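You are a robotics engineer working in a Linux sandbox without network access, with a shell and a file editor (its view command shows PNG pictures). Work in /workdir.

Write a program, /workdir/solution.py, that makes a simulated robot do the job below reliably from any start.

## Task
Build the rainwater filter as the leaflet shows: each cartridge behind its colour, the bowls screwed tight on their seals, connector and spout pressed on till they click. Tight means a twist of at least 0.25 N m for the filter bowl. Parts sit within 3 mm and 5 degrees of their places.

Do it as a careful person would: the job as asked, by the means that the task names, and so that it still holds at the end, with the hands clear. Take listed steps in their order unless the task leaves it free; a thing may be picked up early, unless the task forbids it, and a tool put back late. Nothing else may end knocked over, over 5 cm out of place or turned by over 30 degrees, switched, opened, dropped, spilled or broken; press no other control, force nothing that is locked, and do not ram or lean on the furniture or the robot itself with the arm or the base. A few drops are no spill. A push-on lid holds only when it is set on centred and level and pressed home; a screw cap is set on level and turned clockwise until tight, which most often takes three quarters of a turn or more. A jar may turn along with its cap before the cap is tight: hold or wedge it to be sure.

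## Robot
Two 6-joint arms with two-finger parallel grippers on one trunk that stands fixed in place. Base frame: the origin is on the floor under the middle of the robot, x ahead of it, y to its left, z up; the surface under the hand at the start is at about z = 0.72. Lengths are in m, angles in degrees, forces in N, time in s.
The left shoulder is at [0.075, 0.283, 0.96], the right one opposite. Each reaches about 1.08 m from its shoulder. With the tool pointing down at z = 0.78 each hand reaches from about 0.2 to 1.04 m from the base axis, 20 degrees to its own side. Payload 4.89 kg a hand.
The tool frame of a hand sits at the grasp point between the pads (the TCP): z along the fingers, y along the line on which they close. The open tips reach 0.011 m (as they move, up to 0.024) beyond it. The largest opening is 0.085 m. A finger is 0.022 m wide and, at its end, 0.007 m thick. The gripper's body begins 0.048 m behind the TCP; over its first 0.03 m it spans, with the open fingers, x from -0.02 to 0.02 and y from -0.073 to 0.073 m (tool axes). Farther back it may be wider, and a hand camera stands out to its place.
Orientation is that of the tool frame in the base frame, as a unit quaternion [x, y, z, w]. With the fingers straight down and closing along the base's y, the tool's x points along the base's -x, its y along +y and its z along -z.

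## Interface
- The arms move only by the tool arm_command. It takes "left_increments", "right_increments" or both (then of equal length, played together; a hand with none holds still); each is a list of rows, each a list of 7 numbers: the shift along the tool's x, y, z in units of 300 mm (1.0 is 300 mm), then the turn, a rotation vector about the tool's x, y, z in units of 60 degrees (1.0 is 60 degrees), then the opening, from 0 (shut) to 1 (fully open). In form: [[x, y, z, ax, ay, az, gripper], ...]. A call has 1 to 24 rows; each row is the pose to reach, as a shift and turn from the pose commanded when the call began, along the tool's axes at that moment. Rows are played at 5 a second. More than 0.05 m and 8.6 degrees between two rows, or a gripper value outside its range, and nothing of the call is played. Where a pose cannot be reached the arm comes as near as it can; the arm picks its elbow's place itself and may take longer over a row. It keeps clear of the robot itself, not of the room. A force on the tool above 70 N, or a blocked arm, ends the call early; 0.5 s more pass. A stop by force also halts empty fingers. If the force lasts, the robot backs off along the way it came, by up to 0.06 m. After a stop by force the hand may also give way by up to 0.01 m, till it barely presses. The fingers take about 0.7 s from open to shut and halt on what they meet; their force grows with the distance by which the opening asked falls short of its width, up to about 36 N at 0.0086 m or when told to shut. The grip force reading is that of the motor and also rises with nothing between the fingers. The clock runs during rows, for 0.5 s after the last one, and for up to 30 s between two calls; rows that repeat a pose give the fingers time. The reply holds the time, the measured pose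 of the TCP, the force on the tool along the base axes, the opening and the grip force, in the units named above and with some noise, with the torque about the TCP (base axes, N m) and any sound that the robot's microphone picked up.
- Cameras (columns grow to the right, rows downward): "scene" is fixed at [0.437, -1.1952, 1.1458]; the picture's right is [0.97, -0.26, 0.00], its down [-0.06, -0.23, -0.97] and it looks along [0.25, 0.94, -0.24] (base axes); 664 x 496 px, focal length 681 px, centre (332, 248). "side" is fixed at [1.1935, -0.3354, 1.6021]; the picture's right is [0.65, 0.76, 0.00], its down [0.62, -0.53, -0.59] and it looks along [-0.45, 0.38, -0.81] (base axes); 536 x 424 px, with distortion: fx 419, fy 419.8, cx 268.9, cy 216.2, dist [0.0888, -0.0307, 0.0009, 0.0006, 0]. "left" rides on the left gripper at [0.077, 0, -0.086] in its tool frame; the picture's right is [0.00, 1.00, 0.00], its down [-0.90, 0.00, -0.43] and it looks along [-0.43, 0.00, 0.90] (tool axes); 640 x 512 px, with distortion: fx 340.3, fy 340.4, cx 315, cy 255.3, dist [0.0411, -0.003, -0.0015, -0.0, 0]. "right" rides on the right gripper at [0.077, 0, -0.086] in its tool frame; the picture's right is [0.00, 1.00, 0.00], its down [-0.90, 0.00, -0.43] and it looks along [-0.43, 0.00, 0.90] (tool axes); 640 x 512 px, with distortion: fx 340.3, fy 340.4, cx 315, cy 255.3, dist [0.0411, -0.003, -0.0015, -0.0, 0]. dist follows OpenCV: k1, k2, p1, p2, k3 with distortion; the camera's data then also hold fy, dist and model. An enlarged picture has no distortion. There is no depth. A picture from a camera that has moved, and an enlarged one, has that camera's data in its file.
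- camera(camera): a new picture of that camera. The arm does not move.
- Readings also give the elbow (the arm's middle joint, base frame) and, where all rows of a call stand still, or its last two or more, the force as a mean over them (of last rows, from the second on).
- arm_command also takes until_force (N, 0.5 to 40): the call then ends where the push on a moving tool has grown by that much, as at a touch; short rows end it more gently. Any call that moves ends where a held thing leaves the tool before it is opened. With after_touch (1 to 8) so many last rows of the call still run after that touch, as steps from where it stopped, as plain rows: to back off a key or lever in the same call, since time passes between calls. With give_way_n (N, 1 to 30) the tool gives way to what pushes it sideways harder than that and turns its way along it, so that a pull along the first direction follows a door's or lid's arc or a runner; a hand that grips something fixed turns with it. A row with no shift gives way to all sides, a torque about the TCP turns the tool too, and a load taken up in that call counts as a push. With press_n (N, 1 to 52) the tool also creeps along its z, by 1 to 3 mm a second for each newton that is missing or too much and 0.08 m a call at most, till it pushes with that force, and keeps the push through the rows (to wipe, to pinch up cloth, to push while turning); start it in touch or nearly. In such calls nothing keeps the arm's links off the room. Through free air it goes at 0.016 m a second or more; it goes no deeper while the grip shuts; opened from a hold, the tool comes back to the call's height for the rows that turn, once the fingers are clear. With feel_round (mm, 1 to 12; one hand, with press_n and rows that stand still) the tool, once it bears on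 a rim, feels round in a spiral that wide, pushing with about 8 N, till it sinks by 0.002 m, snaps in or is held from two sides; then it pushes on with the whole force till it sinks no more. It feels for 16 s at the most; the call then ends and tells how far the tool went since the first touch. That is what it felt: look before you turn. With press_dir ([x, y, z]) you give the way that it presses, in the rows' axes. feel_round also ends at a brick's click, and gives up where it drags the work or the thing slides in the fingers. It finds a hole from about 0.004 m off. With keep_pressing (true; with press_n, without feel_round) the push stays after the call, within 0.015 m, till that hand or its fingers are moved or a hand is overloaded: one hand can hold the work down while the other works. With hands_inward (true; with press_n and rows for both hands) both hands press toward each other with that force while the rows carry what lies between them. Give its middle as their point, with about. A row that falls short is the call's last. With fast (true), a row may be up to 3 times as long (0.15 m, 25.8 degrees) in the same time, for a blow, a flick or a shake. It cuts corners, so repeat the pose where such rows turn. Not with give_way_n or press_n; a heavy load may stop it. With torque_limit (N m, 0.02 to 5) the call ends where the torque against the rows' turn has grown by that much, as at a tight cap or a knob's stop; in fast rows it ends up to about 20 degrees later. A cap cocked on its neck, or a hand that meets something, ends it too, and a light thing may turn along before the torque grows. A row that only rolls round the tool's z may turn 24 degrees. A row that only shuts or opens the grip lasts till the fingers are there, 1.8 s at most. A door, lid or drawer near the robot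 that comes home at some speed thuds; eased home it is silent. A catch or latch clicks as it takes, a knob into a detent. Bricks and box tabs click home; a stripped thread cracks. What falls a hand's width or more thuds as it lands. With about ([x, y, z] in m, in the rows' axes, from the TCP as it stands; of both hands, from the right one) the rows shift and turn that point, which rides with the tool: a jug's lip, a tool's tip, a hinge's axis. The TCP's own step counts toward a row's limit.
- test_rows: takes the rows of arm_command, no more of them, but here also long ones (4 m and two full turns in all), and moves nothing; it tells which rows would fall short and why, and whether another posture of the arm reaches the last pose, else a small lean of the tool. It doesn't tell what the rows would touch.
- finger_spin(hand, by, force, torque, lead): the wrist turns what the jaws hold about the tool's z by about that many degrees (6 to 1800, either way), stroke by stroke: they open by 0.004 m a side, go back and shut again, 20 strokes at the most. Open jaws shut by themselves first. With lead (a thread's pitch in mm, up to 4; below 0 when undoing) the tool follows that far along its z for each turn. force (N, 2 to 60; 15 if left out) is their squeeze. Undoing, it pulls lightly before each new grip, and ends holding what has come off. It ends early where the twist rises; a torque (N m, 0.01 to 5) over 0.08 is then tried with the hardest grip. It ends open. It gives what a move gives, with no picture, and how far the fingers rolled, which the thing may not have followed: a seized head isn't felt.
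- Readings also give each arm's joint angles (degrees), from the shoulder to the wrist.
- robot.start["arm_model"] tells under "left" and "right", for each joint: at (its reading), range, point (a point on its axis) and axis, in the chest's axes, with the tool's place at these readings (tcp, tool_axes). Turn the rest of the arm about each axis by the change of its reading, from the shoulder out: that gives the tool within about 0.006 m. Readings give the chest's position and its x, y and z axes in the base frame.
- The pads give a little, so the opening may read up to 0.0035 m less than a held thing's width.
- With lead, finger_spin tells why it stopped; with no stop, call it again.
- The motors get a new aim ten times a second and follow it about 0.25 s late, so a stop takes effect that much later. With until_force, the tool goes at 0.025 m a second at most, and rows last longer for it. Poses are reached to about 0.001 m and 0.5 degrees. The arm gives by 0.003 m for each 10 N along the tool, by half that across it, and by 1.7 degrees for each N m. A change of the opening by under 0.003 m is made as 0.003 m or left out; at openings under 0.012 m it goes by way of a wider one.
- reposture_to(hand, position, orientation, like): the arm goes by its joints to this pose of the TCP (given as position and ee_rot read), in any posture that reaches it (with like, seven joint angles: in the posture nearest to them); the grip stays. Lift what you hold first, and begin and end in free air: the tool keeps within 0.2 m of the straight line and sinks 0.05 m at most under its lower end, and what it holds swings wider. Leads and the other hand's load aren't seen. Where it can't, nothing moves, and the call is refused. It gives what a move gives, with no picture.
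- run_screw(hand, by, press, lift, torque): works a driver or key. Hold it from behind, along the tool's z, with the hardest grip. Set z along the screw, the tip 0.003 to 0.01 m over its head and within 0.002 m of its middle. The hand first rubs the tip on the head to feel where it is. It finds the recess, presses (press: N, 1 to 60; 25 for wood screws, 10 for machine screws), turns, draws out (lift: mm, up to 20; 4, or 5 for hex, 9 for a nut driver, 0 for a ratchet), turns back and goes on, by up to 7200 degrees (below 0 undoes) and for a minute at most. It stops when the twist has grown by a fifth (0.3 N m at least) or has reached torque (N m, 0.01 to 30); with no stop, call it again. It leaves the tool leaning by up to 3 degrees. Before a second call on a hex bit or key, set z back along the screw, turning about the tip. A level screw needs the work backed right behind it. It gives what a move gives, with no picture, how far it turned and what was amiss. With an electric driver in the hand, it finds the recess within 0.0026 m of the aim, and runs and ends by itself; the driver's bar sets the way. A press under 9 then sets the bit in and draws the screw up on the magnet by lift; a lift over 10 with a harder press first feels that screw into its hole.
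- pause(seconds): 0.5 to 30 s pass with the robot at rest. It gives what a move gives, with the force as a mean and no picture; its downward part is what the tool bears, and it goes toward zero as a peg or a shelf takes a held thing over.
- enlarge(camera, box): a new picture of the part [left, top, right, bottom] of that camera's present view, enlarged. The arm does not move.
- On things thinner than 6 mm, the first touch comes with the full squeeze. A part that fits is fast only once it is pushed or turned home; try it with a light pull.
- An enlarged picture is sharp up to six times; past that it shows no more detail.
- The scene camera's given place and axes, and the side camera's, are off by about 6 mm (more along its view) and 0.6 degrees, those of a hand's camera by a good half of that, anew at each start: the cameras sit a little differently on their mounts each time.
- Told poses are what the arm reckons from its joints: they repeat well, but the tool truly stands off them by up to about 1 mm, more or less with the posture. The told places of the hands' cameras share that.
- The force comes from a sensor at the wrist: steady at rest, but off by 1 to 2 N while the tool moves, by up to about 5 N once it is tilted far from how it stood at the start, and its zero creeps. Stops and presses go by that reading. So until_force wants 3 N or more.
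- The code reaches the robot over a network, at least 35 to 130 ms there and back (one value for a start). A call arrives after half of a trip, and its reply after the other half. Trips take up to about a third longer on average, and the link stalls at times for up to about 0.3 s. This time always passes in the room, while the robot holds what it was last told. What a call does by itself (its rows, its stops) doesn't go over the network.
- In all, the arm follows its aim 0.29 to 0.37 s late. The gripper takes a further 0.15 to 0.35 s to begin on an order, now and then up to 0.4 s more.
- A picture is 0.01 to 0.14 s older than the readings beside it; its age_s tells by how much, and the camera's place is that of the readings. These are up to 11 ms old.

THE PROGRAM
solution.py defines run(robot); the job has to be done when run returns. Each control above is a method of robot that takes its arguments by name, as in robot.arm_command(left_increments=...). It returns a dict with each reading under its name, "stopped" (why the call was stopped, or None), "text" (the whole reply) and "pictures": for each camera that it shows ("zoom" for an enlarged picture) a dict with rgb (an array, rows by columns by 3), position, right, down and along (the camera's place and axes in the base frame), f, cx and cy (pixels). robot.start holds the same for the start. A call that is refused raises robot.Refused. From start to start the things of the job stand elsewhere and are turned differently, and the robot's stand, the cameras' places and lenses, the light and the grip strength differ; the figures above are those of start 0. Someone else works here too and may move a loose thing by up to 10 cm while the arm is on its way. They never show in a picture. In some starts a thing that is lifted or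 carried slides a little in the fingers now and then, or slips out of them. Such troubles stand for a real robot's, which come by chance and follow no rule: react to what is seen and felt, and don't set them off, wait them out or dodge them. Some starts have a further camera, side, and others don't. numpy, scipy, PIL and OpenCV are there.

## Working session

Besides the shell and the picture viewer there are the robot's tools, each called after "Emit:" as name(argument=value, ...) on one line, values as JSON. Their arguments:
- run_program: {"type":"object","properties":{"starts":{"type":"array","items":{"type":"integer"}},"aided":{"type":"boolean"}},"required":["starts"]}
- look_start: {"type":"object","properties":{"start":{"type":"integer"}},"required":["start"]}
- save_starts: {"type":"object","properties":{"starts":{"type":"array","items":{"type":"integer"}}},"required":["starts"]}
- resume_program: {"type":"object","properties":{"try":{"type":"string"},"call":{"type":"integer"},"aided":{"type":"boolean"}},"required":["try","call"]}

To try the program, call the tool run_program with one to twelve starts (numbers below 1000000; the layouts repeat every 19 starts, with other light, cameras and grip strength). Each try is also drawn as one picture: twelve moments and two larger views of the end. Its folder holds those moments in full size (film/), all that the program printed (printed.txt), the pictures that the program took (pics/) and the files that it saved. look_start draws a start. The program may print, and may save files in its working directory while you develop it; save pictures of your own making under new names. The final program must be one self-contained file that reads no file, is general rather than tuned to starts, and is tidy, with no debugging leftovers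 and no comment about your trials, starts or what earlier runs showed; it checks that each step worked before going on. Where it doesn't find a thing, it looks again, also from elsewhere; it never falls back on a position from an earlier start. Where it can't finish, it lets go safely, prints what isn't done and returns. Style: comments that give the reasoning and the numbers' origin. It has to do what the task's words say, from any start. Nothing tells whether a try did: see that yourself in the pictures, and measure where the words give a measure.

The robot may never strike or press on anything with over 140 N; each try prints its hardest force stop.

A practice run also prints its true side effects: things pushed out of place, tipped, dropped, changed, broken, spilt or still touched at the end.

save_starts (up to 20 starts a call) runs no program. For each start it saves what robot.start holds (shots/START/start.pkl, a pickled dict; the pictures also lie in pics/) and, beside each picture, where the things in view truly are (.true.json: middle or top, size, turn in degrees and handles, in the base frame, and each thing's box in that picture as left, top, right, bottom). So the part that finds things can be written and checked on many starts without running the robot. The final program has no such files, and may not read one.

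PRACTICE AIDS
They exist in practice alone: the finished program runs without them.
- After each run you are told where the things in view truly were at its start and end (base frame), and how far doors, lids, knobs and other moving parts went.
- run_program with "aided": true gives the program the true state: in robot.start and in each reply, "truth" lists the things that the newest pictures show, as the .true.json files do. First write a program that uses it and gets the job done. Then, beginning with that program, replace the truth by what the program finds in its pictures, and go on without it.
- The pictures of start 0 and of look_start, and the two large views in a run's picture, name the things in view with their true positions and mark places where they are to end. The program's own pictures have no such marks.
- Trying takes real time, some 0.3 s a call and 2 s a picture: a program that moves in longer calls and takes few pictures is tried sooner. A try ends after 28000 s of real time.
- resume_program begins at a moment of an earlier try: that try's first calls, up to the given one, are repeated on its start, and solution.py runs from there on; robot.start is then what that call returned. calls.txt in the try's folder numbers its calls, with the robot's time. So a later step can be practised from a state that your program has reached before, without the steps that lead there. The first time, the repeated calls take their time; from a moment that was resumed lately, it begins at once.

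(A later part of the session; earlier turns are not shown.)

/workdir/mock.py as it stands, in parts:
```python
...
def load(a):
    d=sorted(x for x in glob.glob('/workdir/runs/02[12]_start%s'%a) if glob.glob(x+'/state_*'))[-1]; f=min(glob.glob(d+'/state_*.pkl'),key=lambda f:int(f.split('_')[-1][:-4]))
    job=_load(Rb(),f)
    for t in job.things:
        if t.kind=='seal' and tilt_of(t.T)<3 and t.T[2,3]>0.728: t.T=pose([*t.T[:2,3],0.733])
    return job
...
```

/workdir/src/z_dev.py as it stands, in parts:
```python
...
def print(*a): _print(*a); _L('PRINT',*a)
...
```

View /workdir/runs/031_start308/film.png

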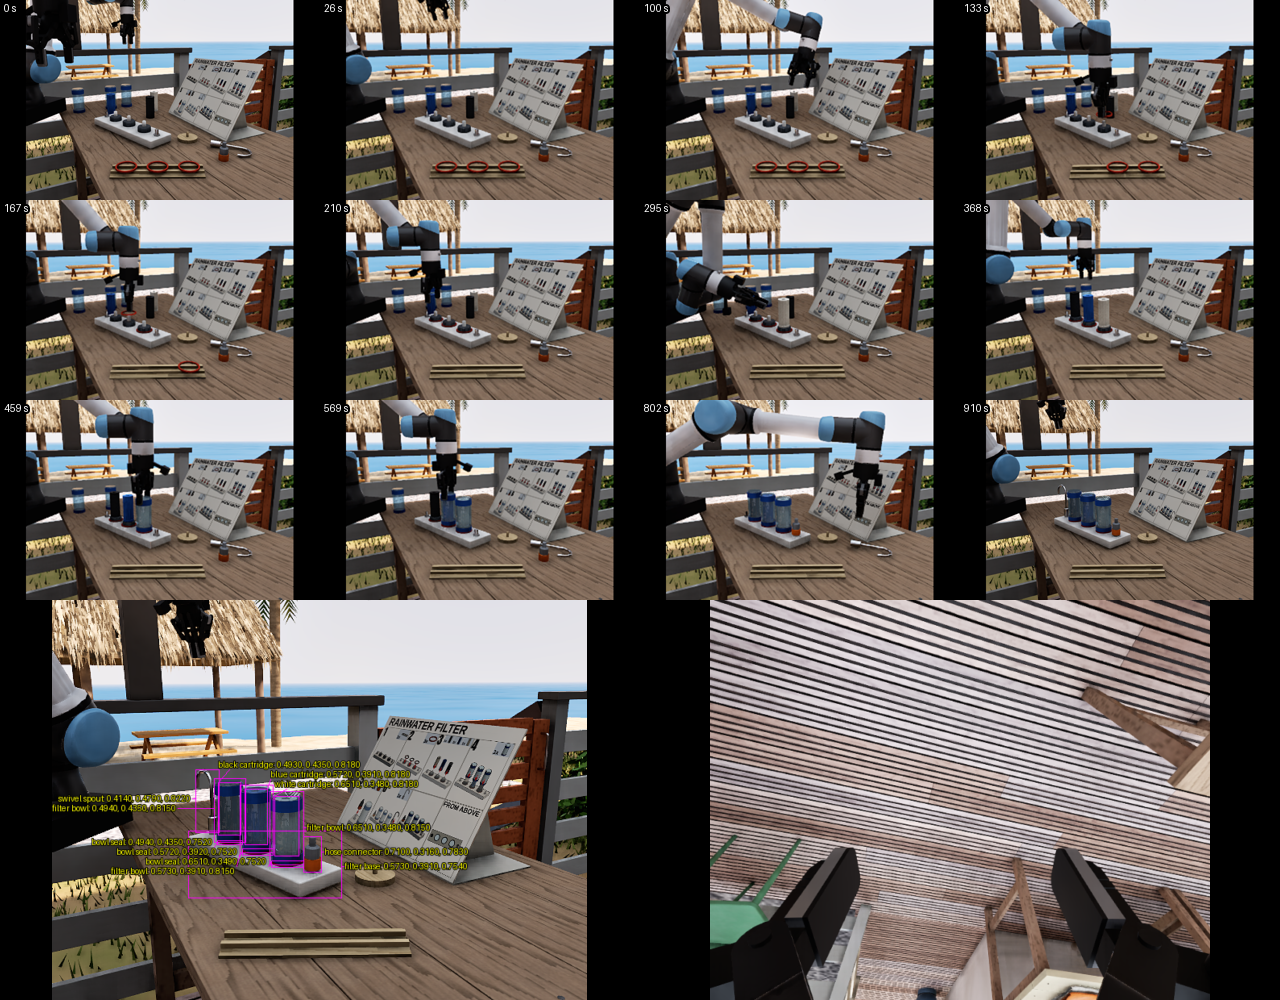

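```bash
cd /workdir && python3 - <<'E'
from PIL import Image, ImageDraw
import json,glob,os
d='runs/031_start308/pics/'
names=sorted(os.path.basename(p) for p in glob.glob(d+'*.png'))
sel=[n for n in names if 103<=int(n[:3])<=137]
print(sel)
W,H=480,384
im=Image.new('RGB',(W*3,H*((len(sel)+2)//3)))
for i,n in enumerate(sel):
    a=Image.open(d+n).convert('RGB').resize((W,H)); ImageDraw.Draw(a).text((4,4),n,fill=(255,255,0))
    im.paste(a,(W*(i%3),H*(i//3)))
    j=json.load(open(d+n[:-4]+'.json'))
    print(n,{k:j[k] for k in j if k in('position','along')})
im.save('/tmp/b308.png')
E
grep -n "^def \|^class \|    def " solution.py | sed -n 1,200p
```

```text
['103_left.png', '109_left.png', '117_left.png', '119_left.png', '121_left.png', '125_left.png', '135_left.png', '137_left.png']
103_left.png {'position': [0.773, 0.1551, 0.8425], 'along': [0.4139, -0.1237, -0.9019]}
109_left.png {'position': [0.4275, 0.3897, 0.9191], 'along': [0.415, 0.1221, -0.9016]}
117_left.png {'position': [0.4088, 0.4318, 0.9285], 'along': [0.4317, 0.0139, -0.9019]}
119_left.png {'position': [0.5083, 0.6662, 1.0017], 'along': [0.3096, 0.3003, -0.9022]}
121_left.png {'position': [0.5087, 0.6663, 0.9467], 'along': [0.3091, 0.3001, -0.9024]}
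125_left.png {'position': [0.5089, 0.666, 0.9019], 'along': [0.3091, 0.3001, -0.9025]}
135_left.png {'position': [0.4529, 0.6814, 0.9908], 'along': [0.4276, 0.0375, -0.9032]}
137_left.png {'position': [0.593, 0.5656, 0.9905], 'along': [-0.0405, 0.4306, -0.9017]}
31:class Trouble(Exception):
39:def pose(position=(0, 0, 0), rotation=np.eye(3)):
47:def spin(axis, degrees):
54:def turn(axis, degrees):
58:def nudge(six):
63:def inverse(T):
68:def carry(T, points):
73:def shifted(T, vector):
77:def backed(T, distance):
82:def unit(v):
86:def heading(v):
90:def wrap(degrees):
94:def tilt_of(T):
98:def gap(A, B):
104:def blend(A, B, shares):
112:def pointing(azimuth, lean):
117:def circle(count):
123:def grid(*axes):
132:class Linkage:
144:    def __init__(self, model, chest):
156:    def _plane(angle):
161:    def angles(self, T):
179:    def joints(self, q):
191:    def slack(self, T):
201:class Shape:
208:    def __init__(self, frames, halves, forms, paints):
211:    def __len__(self):
214:    def __getitem__(self, rows):
217:    def at(self, T):
220:    def _local(self, points):
224:    def distances(self, points):
235:    def cast(self, eye, rays):
263:    def lowest(self):
270:    def skin(self, spacing):
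289:    def outline(self, eye, spacing):
320:def join(*shapes):
325:def solid(frame, half, form, paint):
329:def between(a, b):
339:def box(xs, ys, zs, paint):
344:def bar(a, b, width, thickness, paint):
349:def rod(a, b, diameter, paint, form=Shape.DRUM):
354:def drum(diameter, low, high, paint, x=0):
358:def ring(diameter, wall, height, paint):
362:def tube(points, diameter, paint):
400:def base_shape():
410:def cartridge_shape(paint):
414:def spout_shape():
440:def tip_reach(width):
445:def gripper_shape(width):
466:def sample(image, uv):
475:class View:
478:    def __init__(self, picture, side=None, screen=None):
490:    def eye(self):
493:    def project(self, points):
504:    def rays(self, uv):
509:    def inside(self, uv, border=2):
512:    def balance(self, tint):
525:def logs(rgb):
531:def tones(colours):
543:def grain_matches(views, centre):
575:def calibrate(views, centre):
581:    def misses(errors):
582:        def hit(k, rays):
611:def in_sight(scene, eye, points, slack=0.01):
622:def render(scene, eye, points):
639:class Edges:
642:    def __init__(self, shape, others, view, tolerance):
662:    def _cuts(self, steps):
665:    def _compare(self, scene, view):
682:    def best(self, guess, spread):
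695:def resemblance(shape, others, views, tolerance):
701:def outlined(pipe, others, view):
711:def twists(frame, shifts, turns):
718:def fit(shape, T, freedom, others, views, tolerance):
751:def screwed(twist, T):
761:def likeness(colours, paints):
774:def evidence(view, paints, known):
785:def candidates(shape, stances, known, views, centre, radius):
822:def showing(scene, view, points):
831:def agreement(shape, others, views):
845:def paced(path, step, degrees=7.5):
854:def straight(A, B):
858:class Hand:
861:    def __init__(self, robot, side):
877:    def reading(self, name):
881:    def measured(self):
885:    def width(self):
888:    def call(self, control, **arguments):
894:    def play(self, poses, opening=None, **options):
926:    def settle(self, rows, opening=None):
933:    def line(self, T, opening=None, step=0.025):
936:    def feel(self, T, force=4, step=4 * MM):
941:    def press(self, force, rows):
947:    def grip(self, opening):
951:    def snap(self, centre=None, radius=None):
980:class Body:
983:    def __init__(self, points, margins):
987:    def clearance(self, T, scene, bare=False):
996:def hand_body(millimetres):
1007:def part_body(kind):
1012:class Room:
1017:    def __init__(self, hand, scene, ground):
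1022:    def clearance(self, poses, opening, load=None, leeway=0):
1044:    def raised(self, T, height):
1051:    def route(self, goal, opening, load, lowest):
1055:        def across(A, B):
1088:def grips_at(place, width, opening, azimuths, leans, bites, cost=0):
1097:def grips(kind):
1101:    def at(height):
1104:    def across(height, width):
1149:def usable(kind, index, pressed):
1174:class Thing:
1175:    def __init__(self, kind):
1184:    def lose(self):
1188:    def poses(self):
1194:    def shape(self):
1198:    def middle(self):
1202:def raised_by(millimetres, rotation=np.eye(3)):
1206:def lying(kind, side=1):
1213:def stances(kind, facing):
1229:def best_views(kind, T, others, views):
1236:def refine(kind, T, others, views, tolerance, shape=None):
1259:class Bench:
1262:    def __init__(self, robot):
1270:    def able(self):
1274:    def scene(self, *without):
1279:    def laden(self, thing):
1284:    def room(self, hand, *without):
1303:    def travel(self, hand, goal, opening=None):
1322:    def park(self):
1325:    def look(self, centre, distance, toward=None, lean=0):
1345:    def survey(self):
1355:        def all_found():
1366:    def adjust(self, hand, spot):
1385:    def guesses(self, thing, views, centre, radius, fallen):
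1400:    def find(self, thing, views, centre, radius, fallen=False, least=FOUND):
1405:        def possible(T, share, slack):
1429:    def seek(self, thing):
1444:    def catch_up(self):
1456:    def update(self, thing, T):
1462:    def measure(self, thing, view):
1478:    def review(self, view, *without):
1489:    def read_labels(self):
1530:def on_table(T):
1534:def strain(arm, poses):
1542:class Job(Bench):
1545:    def __init__(self, robot):
1550:    def where(self, goal):
1553:    def resting(self, goal):
1558:    def plan(self, part, start, goal, bound=np.inf):
1586:            def crowding(poses, grip, load, target):
1622:    def clearings(self, part, stance, headings):
1637:    def waysides(self, part):
1647:    def choose(self, kind, goal):
1668:        def cheapest(part, starts, targets, bound):
1703:    def neighbours(self, part):
1710:    def lying_on(self, part):
1717:    def clear_round(self, part, things):
1727:    def take(self, plan):
1761:    def measure_hold(self, hand, view):
1776:    def bring(self, plan):
1796:    def read_heading(self, spout, goal):
1807:    def twist_home(self, plan):
1823:    def let_go(plan):
1829:    def lower(self, hand, goal, target):
1851:    def slide_on(self, hand, goal, target, left):
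1867:    def press_home(hand):
1878:    def occupant(self, kind, goal):
1892:    def finish(self, part, goal):
1906:    def seal_pose(self, seal, home, view):
1923:    def settle_seal(self, seal, goal):
1945:    def poke(self, part, start, stroke, facing, force):
1968:    def plan_strokes(self, bowl):
1989:    def screw(self, bowl):
1995:        def stroke(angle, pace, pitch=PITCH, **options):
2009:        def regrip(back):
2052:    def put_down(self, plan):
2068:    def recover(self, plan):
2083:    def withdraw(self):
2093:    def mount(self, kind, goal):
2119:    def steps(self, colours):
2121:        def on_base(x, z, way, release, entry):
2136:def run(robot):
```

View /tmp/b308.png

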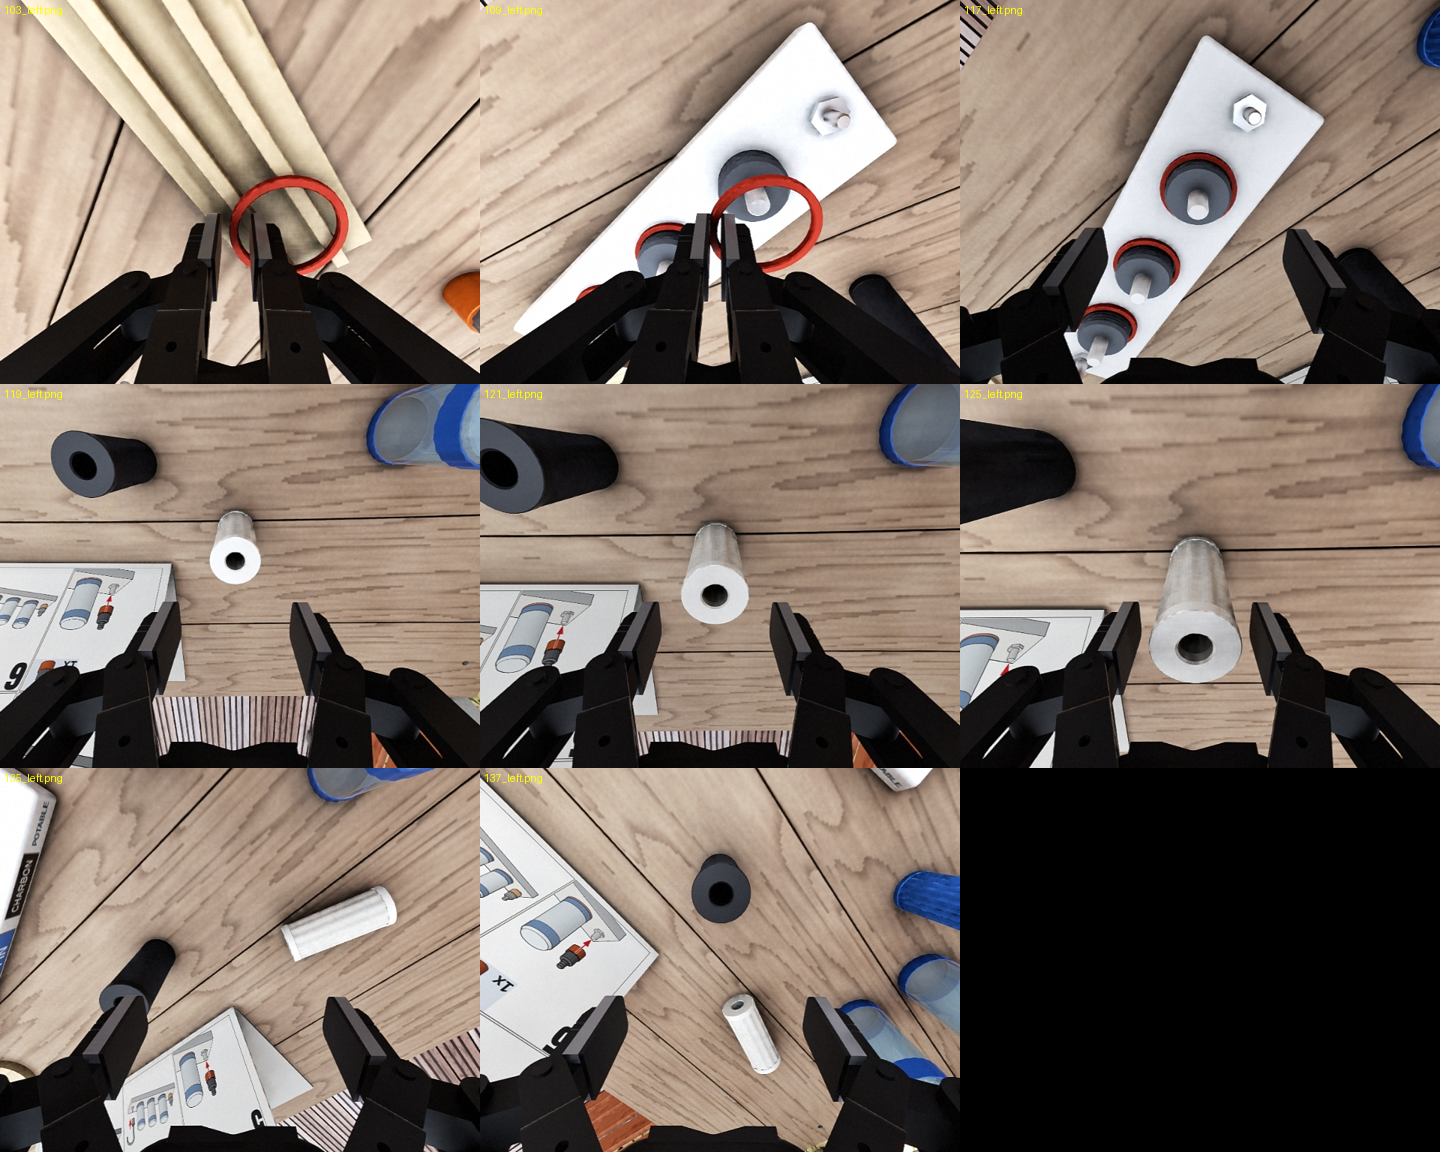

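```bash
cd /workdir && python3 - <<'E'
from PIL import Image, ImageDraw
import json,glob,os
d='runs/031_start308/pics/'
names=sorted(os.path.basename(p) for p in glob.glob(d+'*.png'))
sel=[n for n in names if 138<=int(n[:3])<=180][:9]
print(sel)
W,H=480,384
im=Image.new('RGB',(W*3,H*((len(sel)+2)//3)))
for i,n in enumerate(sel):
    a=Image.open(d+n).convert('RGB').resize((W,H)); ImageDraw.Draw(a).text((4,4),n,fill=(255,255,0))
    im.paste(a,(W*(i%3),H*(i//3)))
    j=json.load(open(d+n[:-4]+'.json'))
    print(n,{k:j[k] for k in j if k in('position','along','right','down')})
im.save('/tmp/b308b.png')
E
sed -n 885,975p solution.py; sed -n 1300,1345p solution.py; sed -n 1725,1795p solution.py; sed -n 2050,2154p solution.py
```

```text
['139_left.png', '142_left.png', '150_left.png', '152_left.png', '155_left.png', '162_left.png', '172_left.png', '174_left.png', '176_left.png']
139_left.png {'position': [0.4714, 0.562, 1.0809], 'right': [-0.7668, 0.6419, 0.0017], 'down': [0.5808, 0.6928, 0.4274], 'along': [0.2731, 0.3287, -0.904]}
142_left.png {'position': [0.433, 0.9542, 0.8742], 'right': [0.8703, 0.4926, 0.0015], 'down': [0.2779, -0.4935, 0.8242], 'along': [0.4068, -0.7168, -0.5663]}
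150_left.png {'position': [0.5188, 0.8031, 0.9564], 'right': [-0.869, -0.4947, 0.003], 'down': [-0.4947, 0.869, 0.0033], 'along': [-0.0043, 0.0014, -1.0]}
152_left.png {'position': [0.5298, 0.7838, 0.9061], 'right': [-0.8694, -0.494, 0.0029], 'down': [-0.494, 0.8695, 0.0034], 'along': [-0.0042, 0.0015, -1.0]}
155_left.png {'position': [0.5396, 0.7666, 0.8655], 'right': [-0.8727, -0.4883, 0.0025], 'down': [-0.4883, 0.8727, 0.0099], 'along': [-0.007, 0.0074, -1.0]}
162_left.png {'position': [0.5314, 0.3146, 0.83], 'right': [-0.283, 0.9592, 0.0026], 'down': [-0.0108, -0.0058, 0.9999], 'along': [0.9591, 0.2829, 0.012]}
172_left.png {'position': [0.5668, 0.3598, 0.9981], 'right': [0.1213, 0.9926, -0.0044], 'down': [0.8965, -0.1076, 0.4298], 'along': [0.4262, -0.0561, -0.9029]}
174_left.png {'position': [0.3301, 0.5478, 1.0025], 'right': [-0.6937, 0.7202, 0.0027], 'down': [0.6518, 0.6263, 0.4277], 'along': [0.3064, 0.2985, -0.9039]}
176_left.png {'position': [0.3299, 0.5489, 0.948], 'right': [-0.6936, 0.7203, 0.0026], 'down': [0.652, 0.6262, 0.4275], 'along': [0.3063, 0.2982, -0.904]}
    def width(self):
        return float(self.reading("width"))

    def call(self, control, **arguments):
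        try:
            return getattr(self.robot, control)(**arguments)
        except self.robot.Refused as refusal:
            raise Trouble(f"{control} was refused: {refusal}") from refusal

    def play(self, poses, opening=None, **options):
        """Plays poses as rows. Tells whether a touch or a twist, as asked for in the options, ended them."""
        self.opening = self.opening if opening is None else opening
        for chunk in np.array_split(poses, -(-len(poses) // 24)):
            steps = inverse(self.aim) @ chunk
            turns = Rotation.from_matrix(steps[:, :3, :3]).as_rotvec(degrees=True)
            for before, vector in zip(turns, turns[1:]):
                if before @ vector < -90 ** 2:  # past half a turn the vector must grow on, not flip
                    vector -= 360 * unit(vector)
            # Rows count in units of 0.3 m, 60 degrees and the full opening of 0.085 m.
            rows = np.c_[steps[:, :3, 3] / 0.3, turns / 60, np.full(len(chunk), min(self.opening / 0.085, 1))]
            self.reply = self.call("arm_command", **{f"{self.side}_increments": rows.tolist()}, **options)
            stopped = self.reply["stopped"] or ""
            distance, angle = gap(chunk[-1], self.measured)
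            astray = (distance > 0.015 or angle > 5) and "press_n" not in options  # more than the arm's lag explains
            if stopped or astray or "press_n" in options:
                self.aim, self.rests = self.measured, 0
            else:
                self.aim = chunk[-1]
            self.sounds += "".join(line for line in self.reply["text"].splitlines() if "heard" in line)
            if self.load:
                self.load.T = self.measured @ self.hold
                if self.width < 2.5 * MM or "left the tool" in stopped:  # the thinnest part, a seal's wall, has 4.4 mm
                    self.load.lose()
                    self.load = None
                    raise Trouble("it slipped out of the fingers")
            if "asked" in stopped:
                return True
            if stopped or astray:
                raise Trouble(stopped or "the arm fell short")
        return False

    def settle(self, rows, opening=None):
        """Plays rows that end in free air and waits for the arm. It stops up to 1 mm off, differently each time:
        the mean over its last stops tells the commanded pose best."""
        self.play(np.r_[rows, rows[[-1, -1]]], opening)
        self.rests += 1
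        self.aim = blend(self.aim, self.measured, [1 / min(self.rests, 4)])[0]

    def line(self, T, opening=None, step=0.025):
        self.settle(paced(straight(self.aim, T), step), opening)

    def feel(self, T, force=4, step=4 * MM):
        """Goes straight to a pose, slowly. Tells whether it touched something first; the sensor wants 3 N or more."""
        rows = paced(straight(self.aim, T), step, 2)
        return self.play(np.r_[rows, rows[[-1]]], until_force=force)

    def press(self, force, rows):
        """Pushes straight down, however the tool stands. The arm and the pads give way by some 0.5 mm a newton,
        and the commanded pose would stay that much too deep: so the push is eased off again."""
        for newtons, count in ((force, rows), (1, 5)):
            self.play(self.aim[None].repeat(count, 0), press_n=newtons, press_dir=(-self.aim[2, :3]).tolist())

    def grip(self, opening):
        self.play(self.aim[None], opening)
        self.play(self.aim[None])  # the fingers begin up to 0.75 s late

    def snap(self, centre=None, radius=None):
        """A picture, or an enlarged one of a ball in view."""
        tool = self.measured
        if centre is None:
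            picture = self.call("camera", camera=self.side)["pictures"][self.side]
        else:
            lens = View(self.robot.start["pictures"][self.side])
            lens.T = tool @ self.mount
            half = lens.size / lens.size[1] * lens.focal * radius / np.linalg.norm(centre - lens.eye)
            corners = np.clip(np.clip(lens.project(centre), half, lens.size - half) + [-half, half], 0, lens.size)
            reply = self.call("enlarge", camera=self.side, box=corners.astype(int).ravel().tolist())
            picture = reply["pictures"]["zoom"]
        view = View(picture, self.side, gripper_shape(self.width).at(tool))
        # The picture's axes are told more finely than the tool's, but its place has an error of its own:
        # so the camera is hung on the tool's position, which is what the fingers go by.
        view.T[:3, 3] = tool[:3, 3] + view.T[:3, :3] @ self.mount[:3, :3].T @ self.mount[:3, 3]
        view.T = view.T @ self.fix
        if self.tint is not None:
            view.balance(self.tint)
        return view


# ---------------------------------------------------------------------------------------------
# Keeping clear
# ---------------------------------------------------------------------------------------------

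    # Getting about

    def travel(self, hand, goal, opening=None):
        """Takes a hand to a pose by a clear way, once the other one is out of it."""
        if self.hand not in (None, hand):
            self.park()
        self.hand = hand
        opening = hand.opening if opening is None else opening
        room, load = self.room(hand), hand.load and (hand.load.kind, hand.hold)
        width = hand.width if hand.load else opening
        if opening != hand.opening and room.clearance(hand.aim, width)[0] < AMPLE / 2:  # the fingers need room to move
            self.travel(hand, room.raised(hand.aim, hand.aim[2, 3] + 0.08))
        # An empty hand passes over the tallest part (133 mm) in case one has been moved; a load stays low in case it
        # slips. While something is astray both pass over the built filter (170 mm); a load hangs down by up to 120 mm.
        if any(thing.missed for thing in self.things) or not self.base.sure:
            lowest = 0.2 + 0.12 * bool(load)
        else:
            lowest = 0.18 * (not load and gap(hand.aim, goal)[0] > 0.15)
        legs = room.route(goal, width, load, TABLE + lowest)
        hand.settle(np.concatenate([paced(leg, 0.03 if load else 0.04) for leg in legs]), opening)

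    def park(self):
        self.travel(self.hand, self.hand.parked)

    def look(self, centre, distance, toward=None, lean=0):
        """A picture of a place from a distance, by the hand that gets nearest to the wanted bearing and lean."""
        choices = []
        for hand in self.able():
            bearing = heading(centre - hand.arm.foot) if toward is None else toward
            azimuths, leans, farther = grid(bearing + ROUND, (-20, -10, 0, 10, 20, 30, 40), (1, 1.3)).T
            axes = pointing(azimuths, leans)
            sights = hand.mount[:3, 3] + distance * farther[:, None] * hand.mount[:3, 2]
            poses = pose(centre - (axes @ sights[..., None])[..., 0], axes)
            costs = abs(wrap(azimuths - bearing)) + abs(leans - lean) + 40 * farther + 30 * (hand is not self.hand)
            room, slacks = self.room(hand), hand.arm.slack(poses)
            choices += [(cost, room, T) for cost, T, slack in zip(costs, poses, slacks) if slack > 3]
        for _, room, T in sorted(choices, key=lambda choice: choice[0]):
            if room.clearance(T, 0.085)[0] > 0.9 * AMPLE:
                self.travel(room.hand, T, 0.085)
                return room.hand.snap()
        raise Trouble("no hand can look there")

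    # Finding things

    def survey(self):
    # Taking and bringing

    def take(self, plan):
        """The part is measured twice on the way in, and must still be there before the fingers shut."""
        part, hand, grip = plan.part, plan.hand, plan.grip
        part.T = plan.origin
        self.travel(hand, backed(part.T @ grip.T, HOVER), grip.opening)
        view = hand.snap()
        self.measure(part, view)
        self.review(view, part)
        hand.line(backed(part.T @ grip.T, NEAR))
        self.measure(part, hand.snap())
        distance, angle = gap(plan.origin, part.T)
        target = part.T @ grip.T
        if distance > 8 * MM or angle > 10 or self.room(hand).clearance(target, grip.opening)[0] < -1.5 * MM:
            raise Trouble("it lies otherwise than was thought")
        hand.line(backed(target, NEAR - 5 * MM))
        if hand.feel(backed(target, -grip.spare)) and (inverse(hand.measured) @ target)[2, 3] > 2.5 * MM:
            part.lose()
            raise Trouble("the fingers touched something on the way in")
        share, points = agreement(part.shape, self.scene(part), [hand.snap()])
        if points > 20 and share < 0.3:
            part.lose()
            raise Trouble(f"the {part.kind} is not between the fingers")
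        hand.grip(0)
        if not -4 * MM < hand.width - grip.width < 3 * MM or hand.width < 3 * MM:
            hand.grip(grip.opening)
            part.lose()
            raise Trouble("the fingers did not close on it")
        # The shutting fingers have centred the part between them.
        off = (inverse(hand.measured) @ target)[1, 3]
        hand.load, hand.hold = part, pose([0, -off, 0]) @ inverse(hand.measured) @ part.T
        part.views = []
        if plan.goal.way != "twist":
            hand.line(shifted(hand.aim, 0.04 * EZ), step=0.015)

    def measure_hold(self, hand, view):
        """A part may have swung between the pads, or slid down along them by their whole length; across them it
        can't move. Its long sides match however far it has slid, so a long slide has to match clearly better."""
        part, across = hand.load, hand.measured[:3, 1]
        pads = backed(hand.measured, -0.015)
        freedom = twists(pads, (2, 0.3, 2), (0.3, 1.5, 0.3))
        if part.kind == "spout":
            freedom = np.r_[freedom, twists(part.T, (0, 0, 0), (0, 0, 3))]
        down = unit(across * across[2] - EZ)
        fits = [fit(SHAPES[part.kind], shifted(part.T, slide * MM * down), freedom, self.scene(part), [view], 5 * MM)
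                for slide in (0, 7, 14, 21)]
        T, quality, weight = max(fits, key=lambda result: result[1] + 0.14 * (result is fits[0]))
        if weight > 15 and quality > GONE:
            part.T, hand.hold = T, inverse(hand.measured) @ T

    def bring(self, plan):
        """Just over its goal the part is measured together with the base, so that the camera's errors cancel."""
        part, goal, hand = plan.part, plan.goal, plan.hand
        target = lambda height: shifted(self.where(goal) @ plan.spin @ inverse(hand.hold), height * EZ)
        for _ in range(2):
            self.travel(hand, target(goal.entry + 0.02))
            view = hand.snap()
            if goal.on:
                self.measure(goal.on, view)
            if part.kind in ("connector", "spout"):  # these are small, and have to meet a stub within 1 mm
                view = hand.snap(part.T[:3, 3] + 0.03 * EZ, 0.05)
            self.measure_hold(hand, view)
            hand.line(target(goal.entry + 0.008))
            if self.lower(hand, goal, target):
                part.T = shifted(self.where(goal) @ plan.spin, goal.release * (goal.way in ("screw", "slide")) * EZ)
                return self.let_go(plan)
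            hand.line(target(goal.entry + 0.02), step=0.01)
        self.shunned.append(target(0))
        raise Trouble("it does not go on")

    # The steps

    def put_down(self, plan):
        """A part that is still held goes back to where it came from, or else to any free place."""
        hand, part = plan.hand, plan.part
        for goal in (on_table(plan.origin), *self.waysides(part)):
            spins = turn(EZ, [0] if part.kind == "spout" or goal.T is plan.origin else ROUND)
            tools = self.where(goal) @ spins @ inverse(hand.hold)
            costs = strain(hand.arm, np.stack([tools, shifted(tools, 0.04 * EZ), backed(tools, RETREAT)], 1))
            best = np.argmin(costs)
            if costs[best] < np.inf and self.room(hand).clearance(tools[best], hand.width)[0] > -3 * MM:
                try:
                    return self.bring(plan._replace(goal=goal, spin=spins[best]))
                except Trouble:
                    if not hand.load:
                        raise
        raise Trouble("there is no place to put it down")

    def recover(self, plan):
        """Leaves the hand empty and clear of things."""
        hand = self.hand
        if plan:
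            self.shunned.append(plan.origin @ plan.grip.T)
        if hand.load:
            self.put_down(plan)
        if hand.aim[2, 3] < TABLE + 0.25:
            if hand.opening < hand.width + 3 * MM and hand.width > 3 * MM:
                hand.grip(hand.width + 0.01)
            back = backed(hand.aim, 0.04)
            if hand.arm.slack(back) <= 0:
                back = self.room(hand).raised(hand.aim, hand.aim[2, 3] + 0.04)
            hand.line(back, step=0.015)

    def withdraw(self):
        """Whatever is still held is let down until it rests on something; then the hand goes clear."""
        hand = self.hand
        if hand.load:
            hand.feel(shifted(hand.aim, (TABLE - hand.aim[2, 3]) * EZ))
            hand.load = None
            hand.grip(hand.width + 0.01)
            hand.line(backed(hand.aim, NEAR))
        self.park()

    def mount(self, kind, goal):
        """Brings a part of a kind to a goal. Each round begins with what is now known, so it also mends a mishap."""
        plan, self.shunned = None, []
        for _ in range(ATTEMPTS):
            try:
                if not self.hand.load:
                    self.catch_up()
                    if not self.base.sure:
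                        self.seek(self.base)
                    if not self.occupant(kind, goal):
                        plan = self.choose(kind, goal)
                        self.take(plan)
                if self.hand.load:
                    (self.twist_home if plan.goal.way == "twist" else self.bring)(plan)
                    if plan.goal is not goal:
                        self.measure(plan.part, self.look(plan.part.middle, 0.2))
                if part := self.occupant(kind, goal):
                    return self.finish(part, goal)
            except MISHAPS as trouble:
                print(f"{kind}: {trouble}")
                try:
                    self.recover(plan)
                except MISHAPS as second:
                    print(f"{kind}: {second}")
        raise Trouble(f"the {kind} could not be fitted")

    def steps(self, colours):
        """The leaflet's steps. Within each the far necks come first, so that no hand leans over what it has built."""
        def on_base(x, z, way, release, entry):
            return Goal(pose([x * MM, 0, z * MM]), self.base, way, release * MM, entry * MM)

        # The heights (mm) follow from the base's shape. A seal lies on the slab and passes the peg's top 38 mm higher;
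        # a cartridge stands 20 mm under that top. A bowl's thread begins 9 mm over its seat, and it has to pass the
        # cartridge. The stubs stand 18 mm over their collars; the click is in the last 4 mm, or 1.5 for the spout.
        distance = lambda neck: np.linalg.norm(carry(self.base.T, neck[0] * MM * EX[None]))
        necks = sorted(zip(NECKS, colours), key=lambda neck: -distance(neck))
        return ([(f"the seal at the {c} label", "seal", on_base(x, 29.5, "drop", 21, 40)) for x, c in necks]
                + [(f"the {c} cartridge", f"{c} cartridge", on_base(x, 48, "set", 0, 20)) for x, c in necks]
                + [(f"the bowl at the {c} label", "bowl", on_base(x, 35, "screw", 9, 113)) for x, c in necks]
                + [("the hose connector", "connector", on_base(-PORT, 35, "press", 4, 18)),
                   ("the spout", "spout", on_base(PORT, 35, "twist", 1.5, 18))])


def run(robot):
    job = Job(robot)
    undone = ["the whole filter"]
    try:
        job.survey()
        if not job.base.sure:
            job.seek(job.base)
        steps = job.steps(job.read_labels())
        undone = [name for name, _, _ in steps]
        for name, kind, goal in steps:
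            job.mount(kind, goal)
            undone.remove(name)
    except Exception as trouble:  # whatever it was, the hand still has to let go and get clear
        print(f"giving up: {trouble}")
    try:
        job.withdraw()
    except MISHAPS as trouble:
        print(f"the hand stays where it is: {trouble}")
    print("not done: " + ", ".join(undone) if undone else "the filter is built")
```

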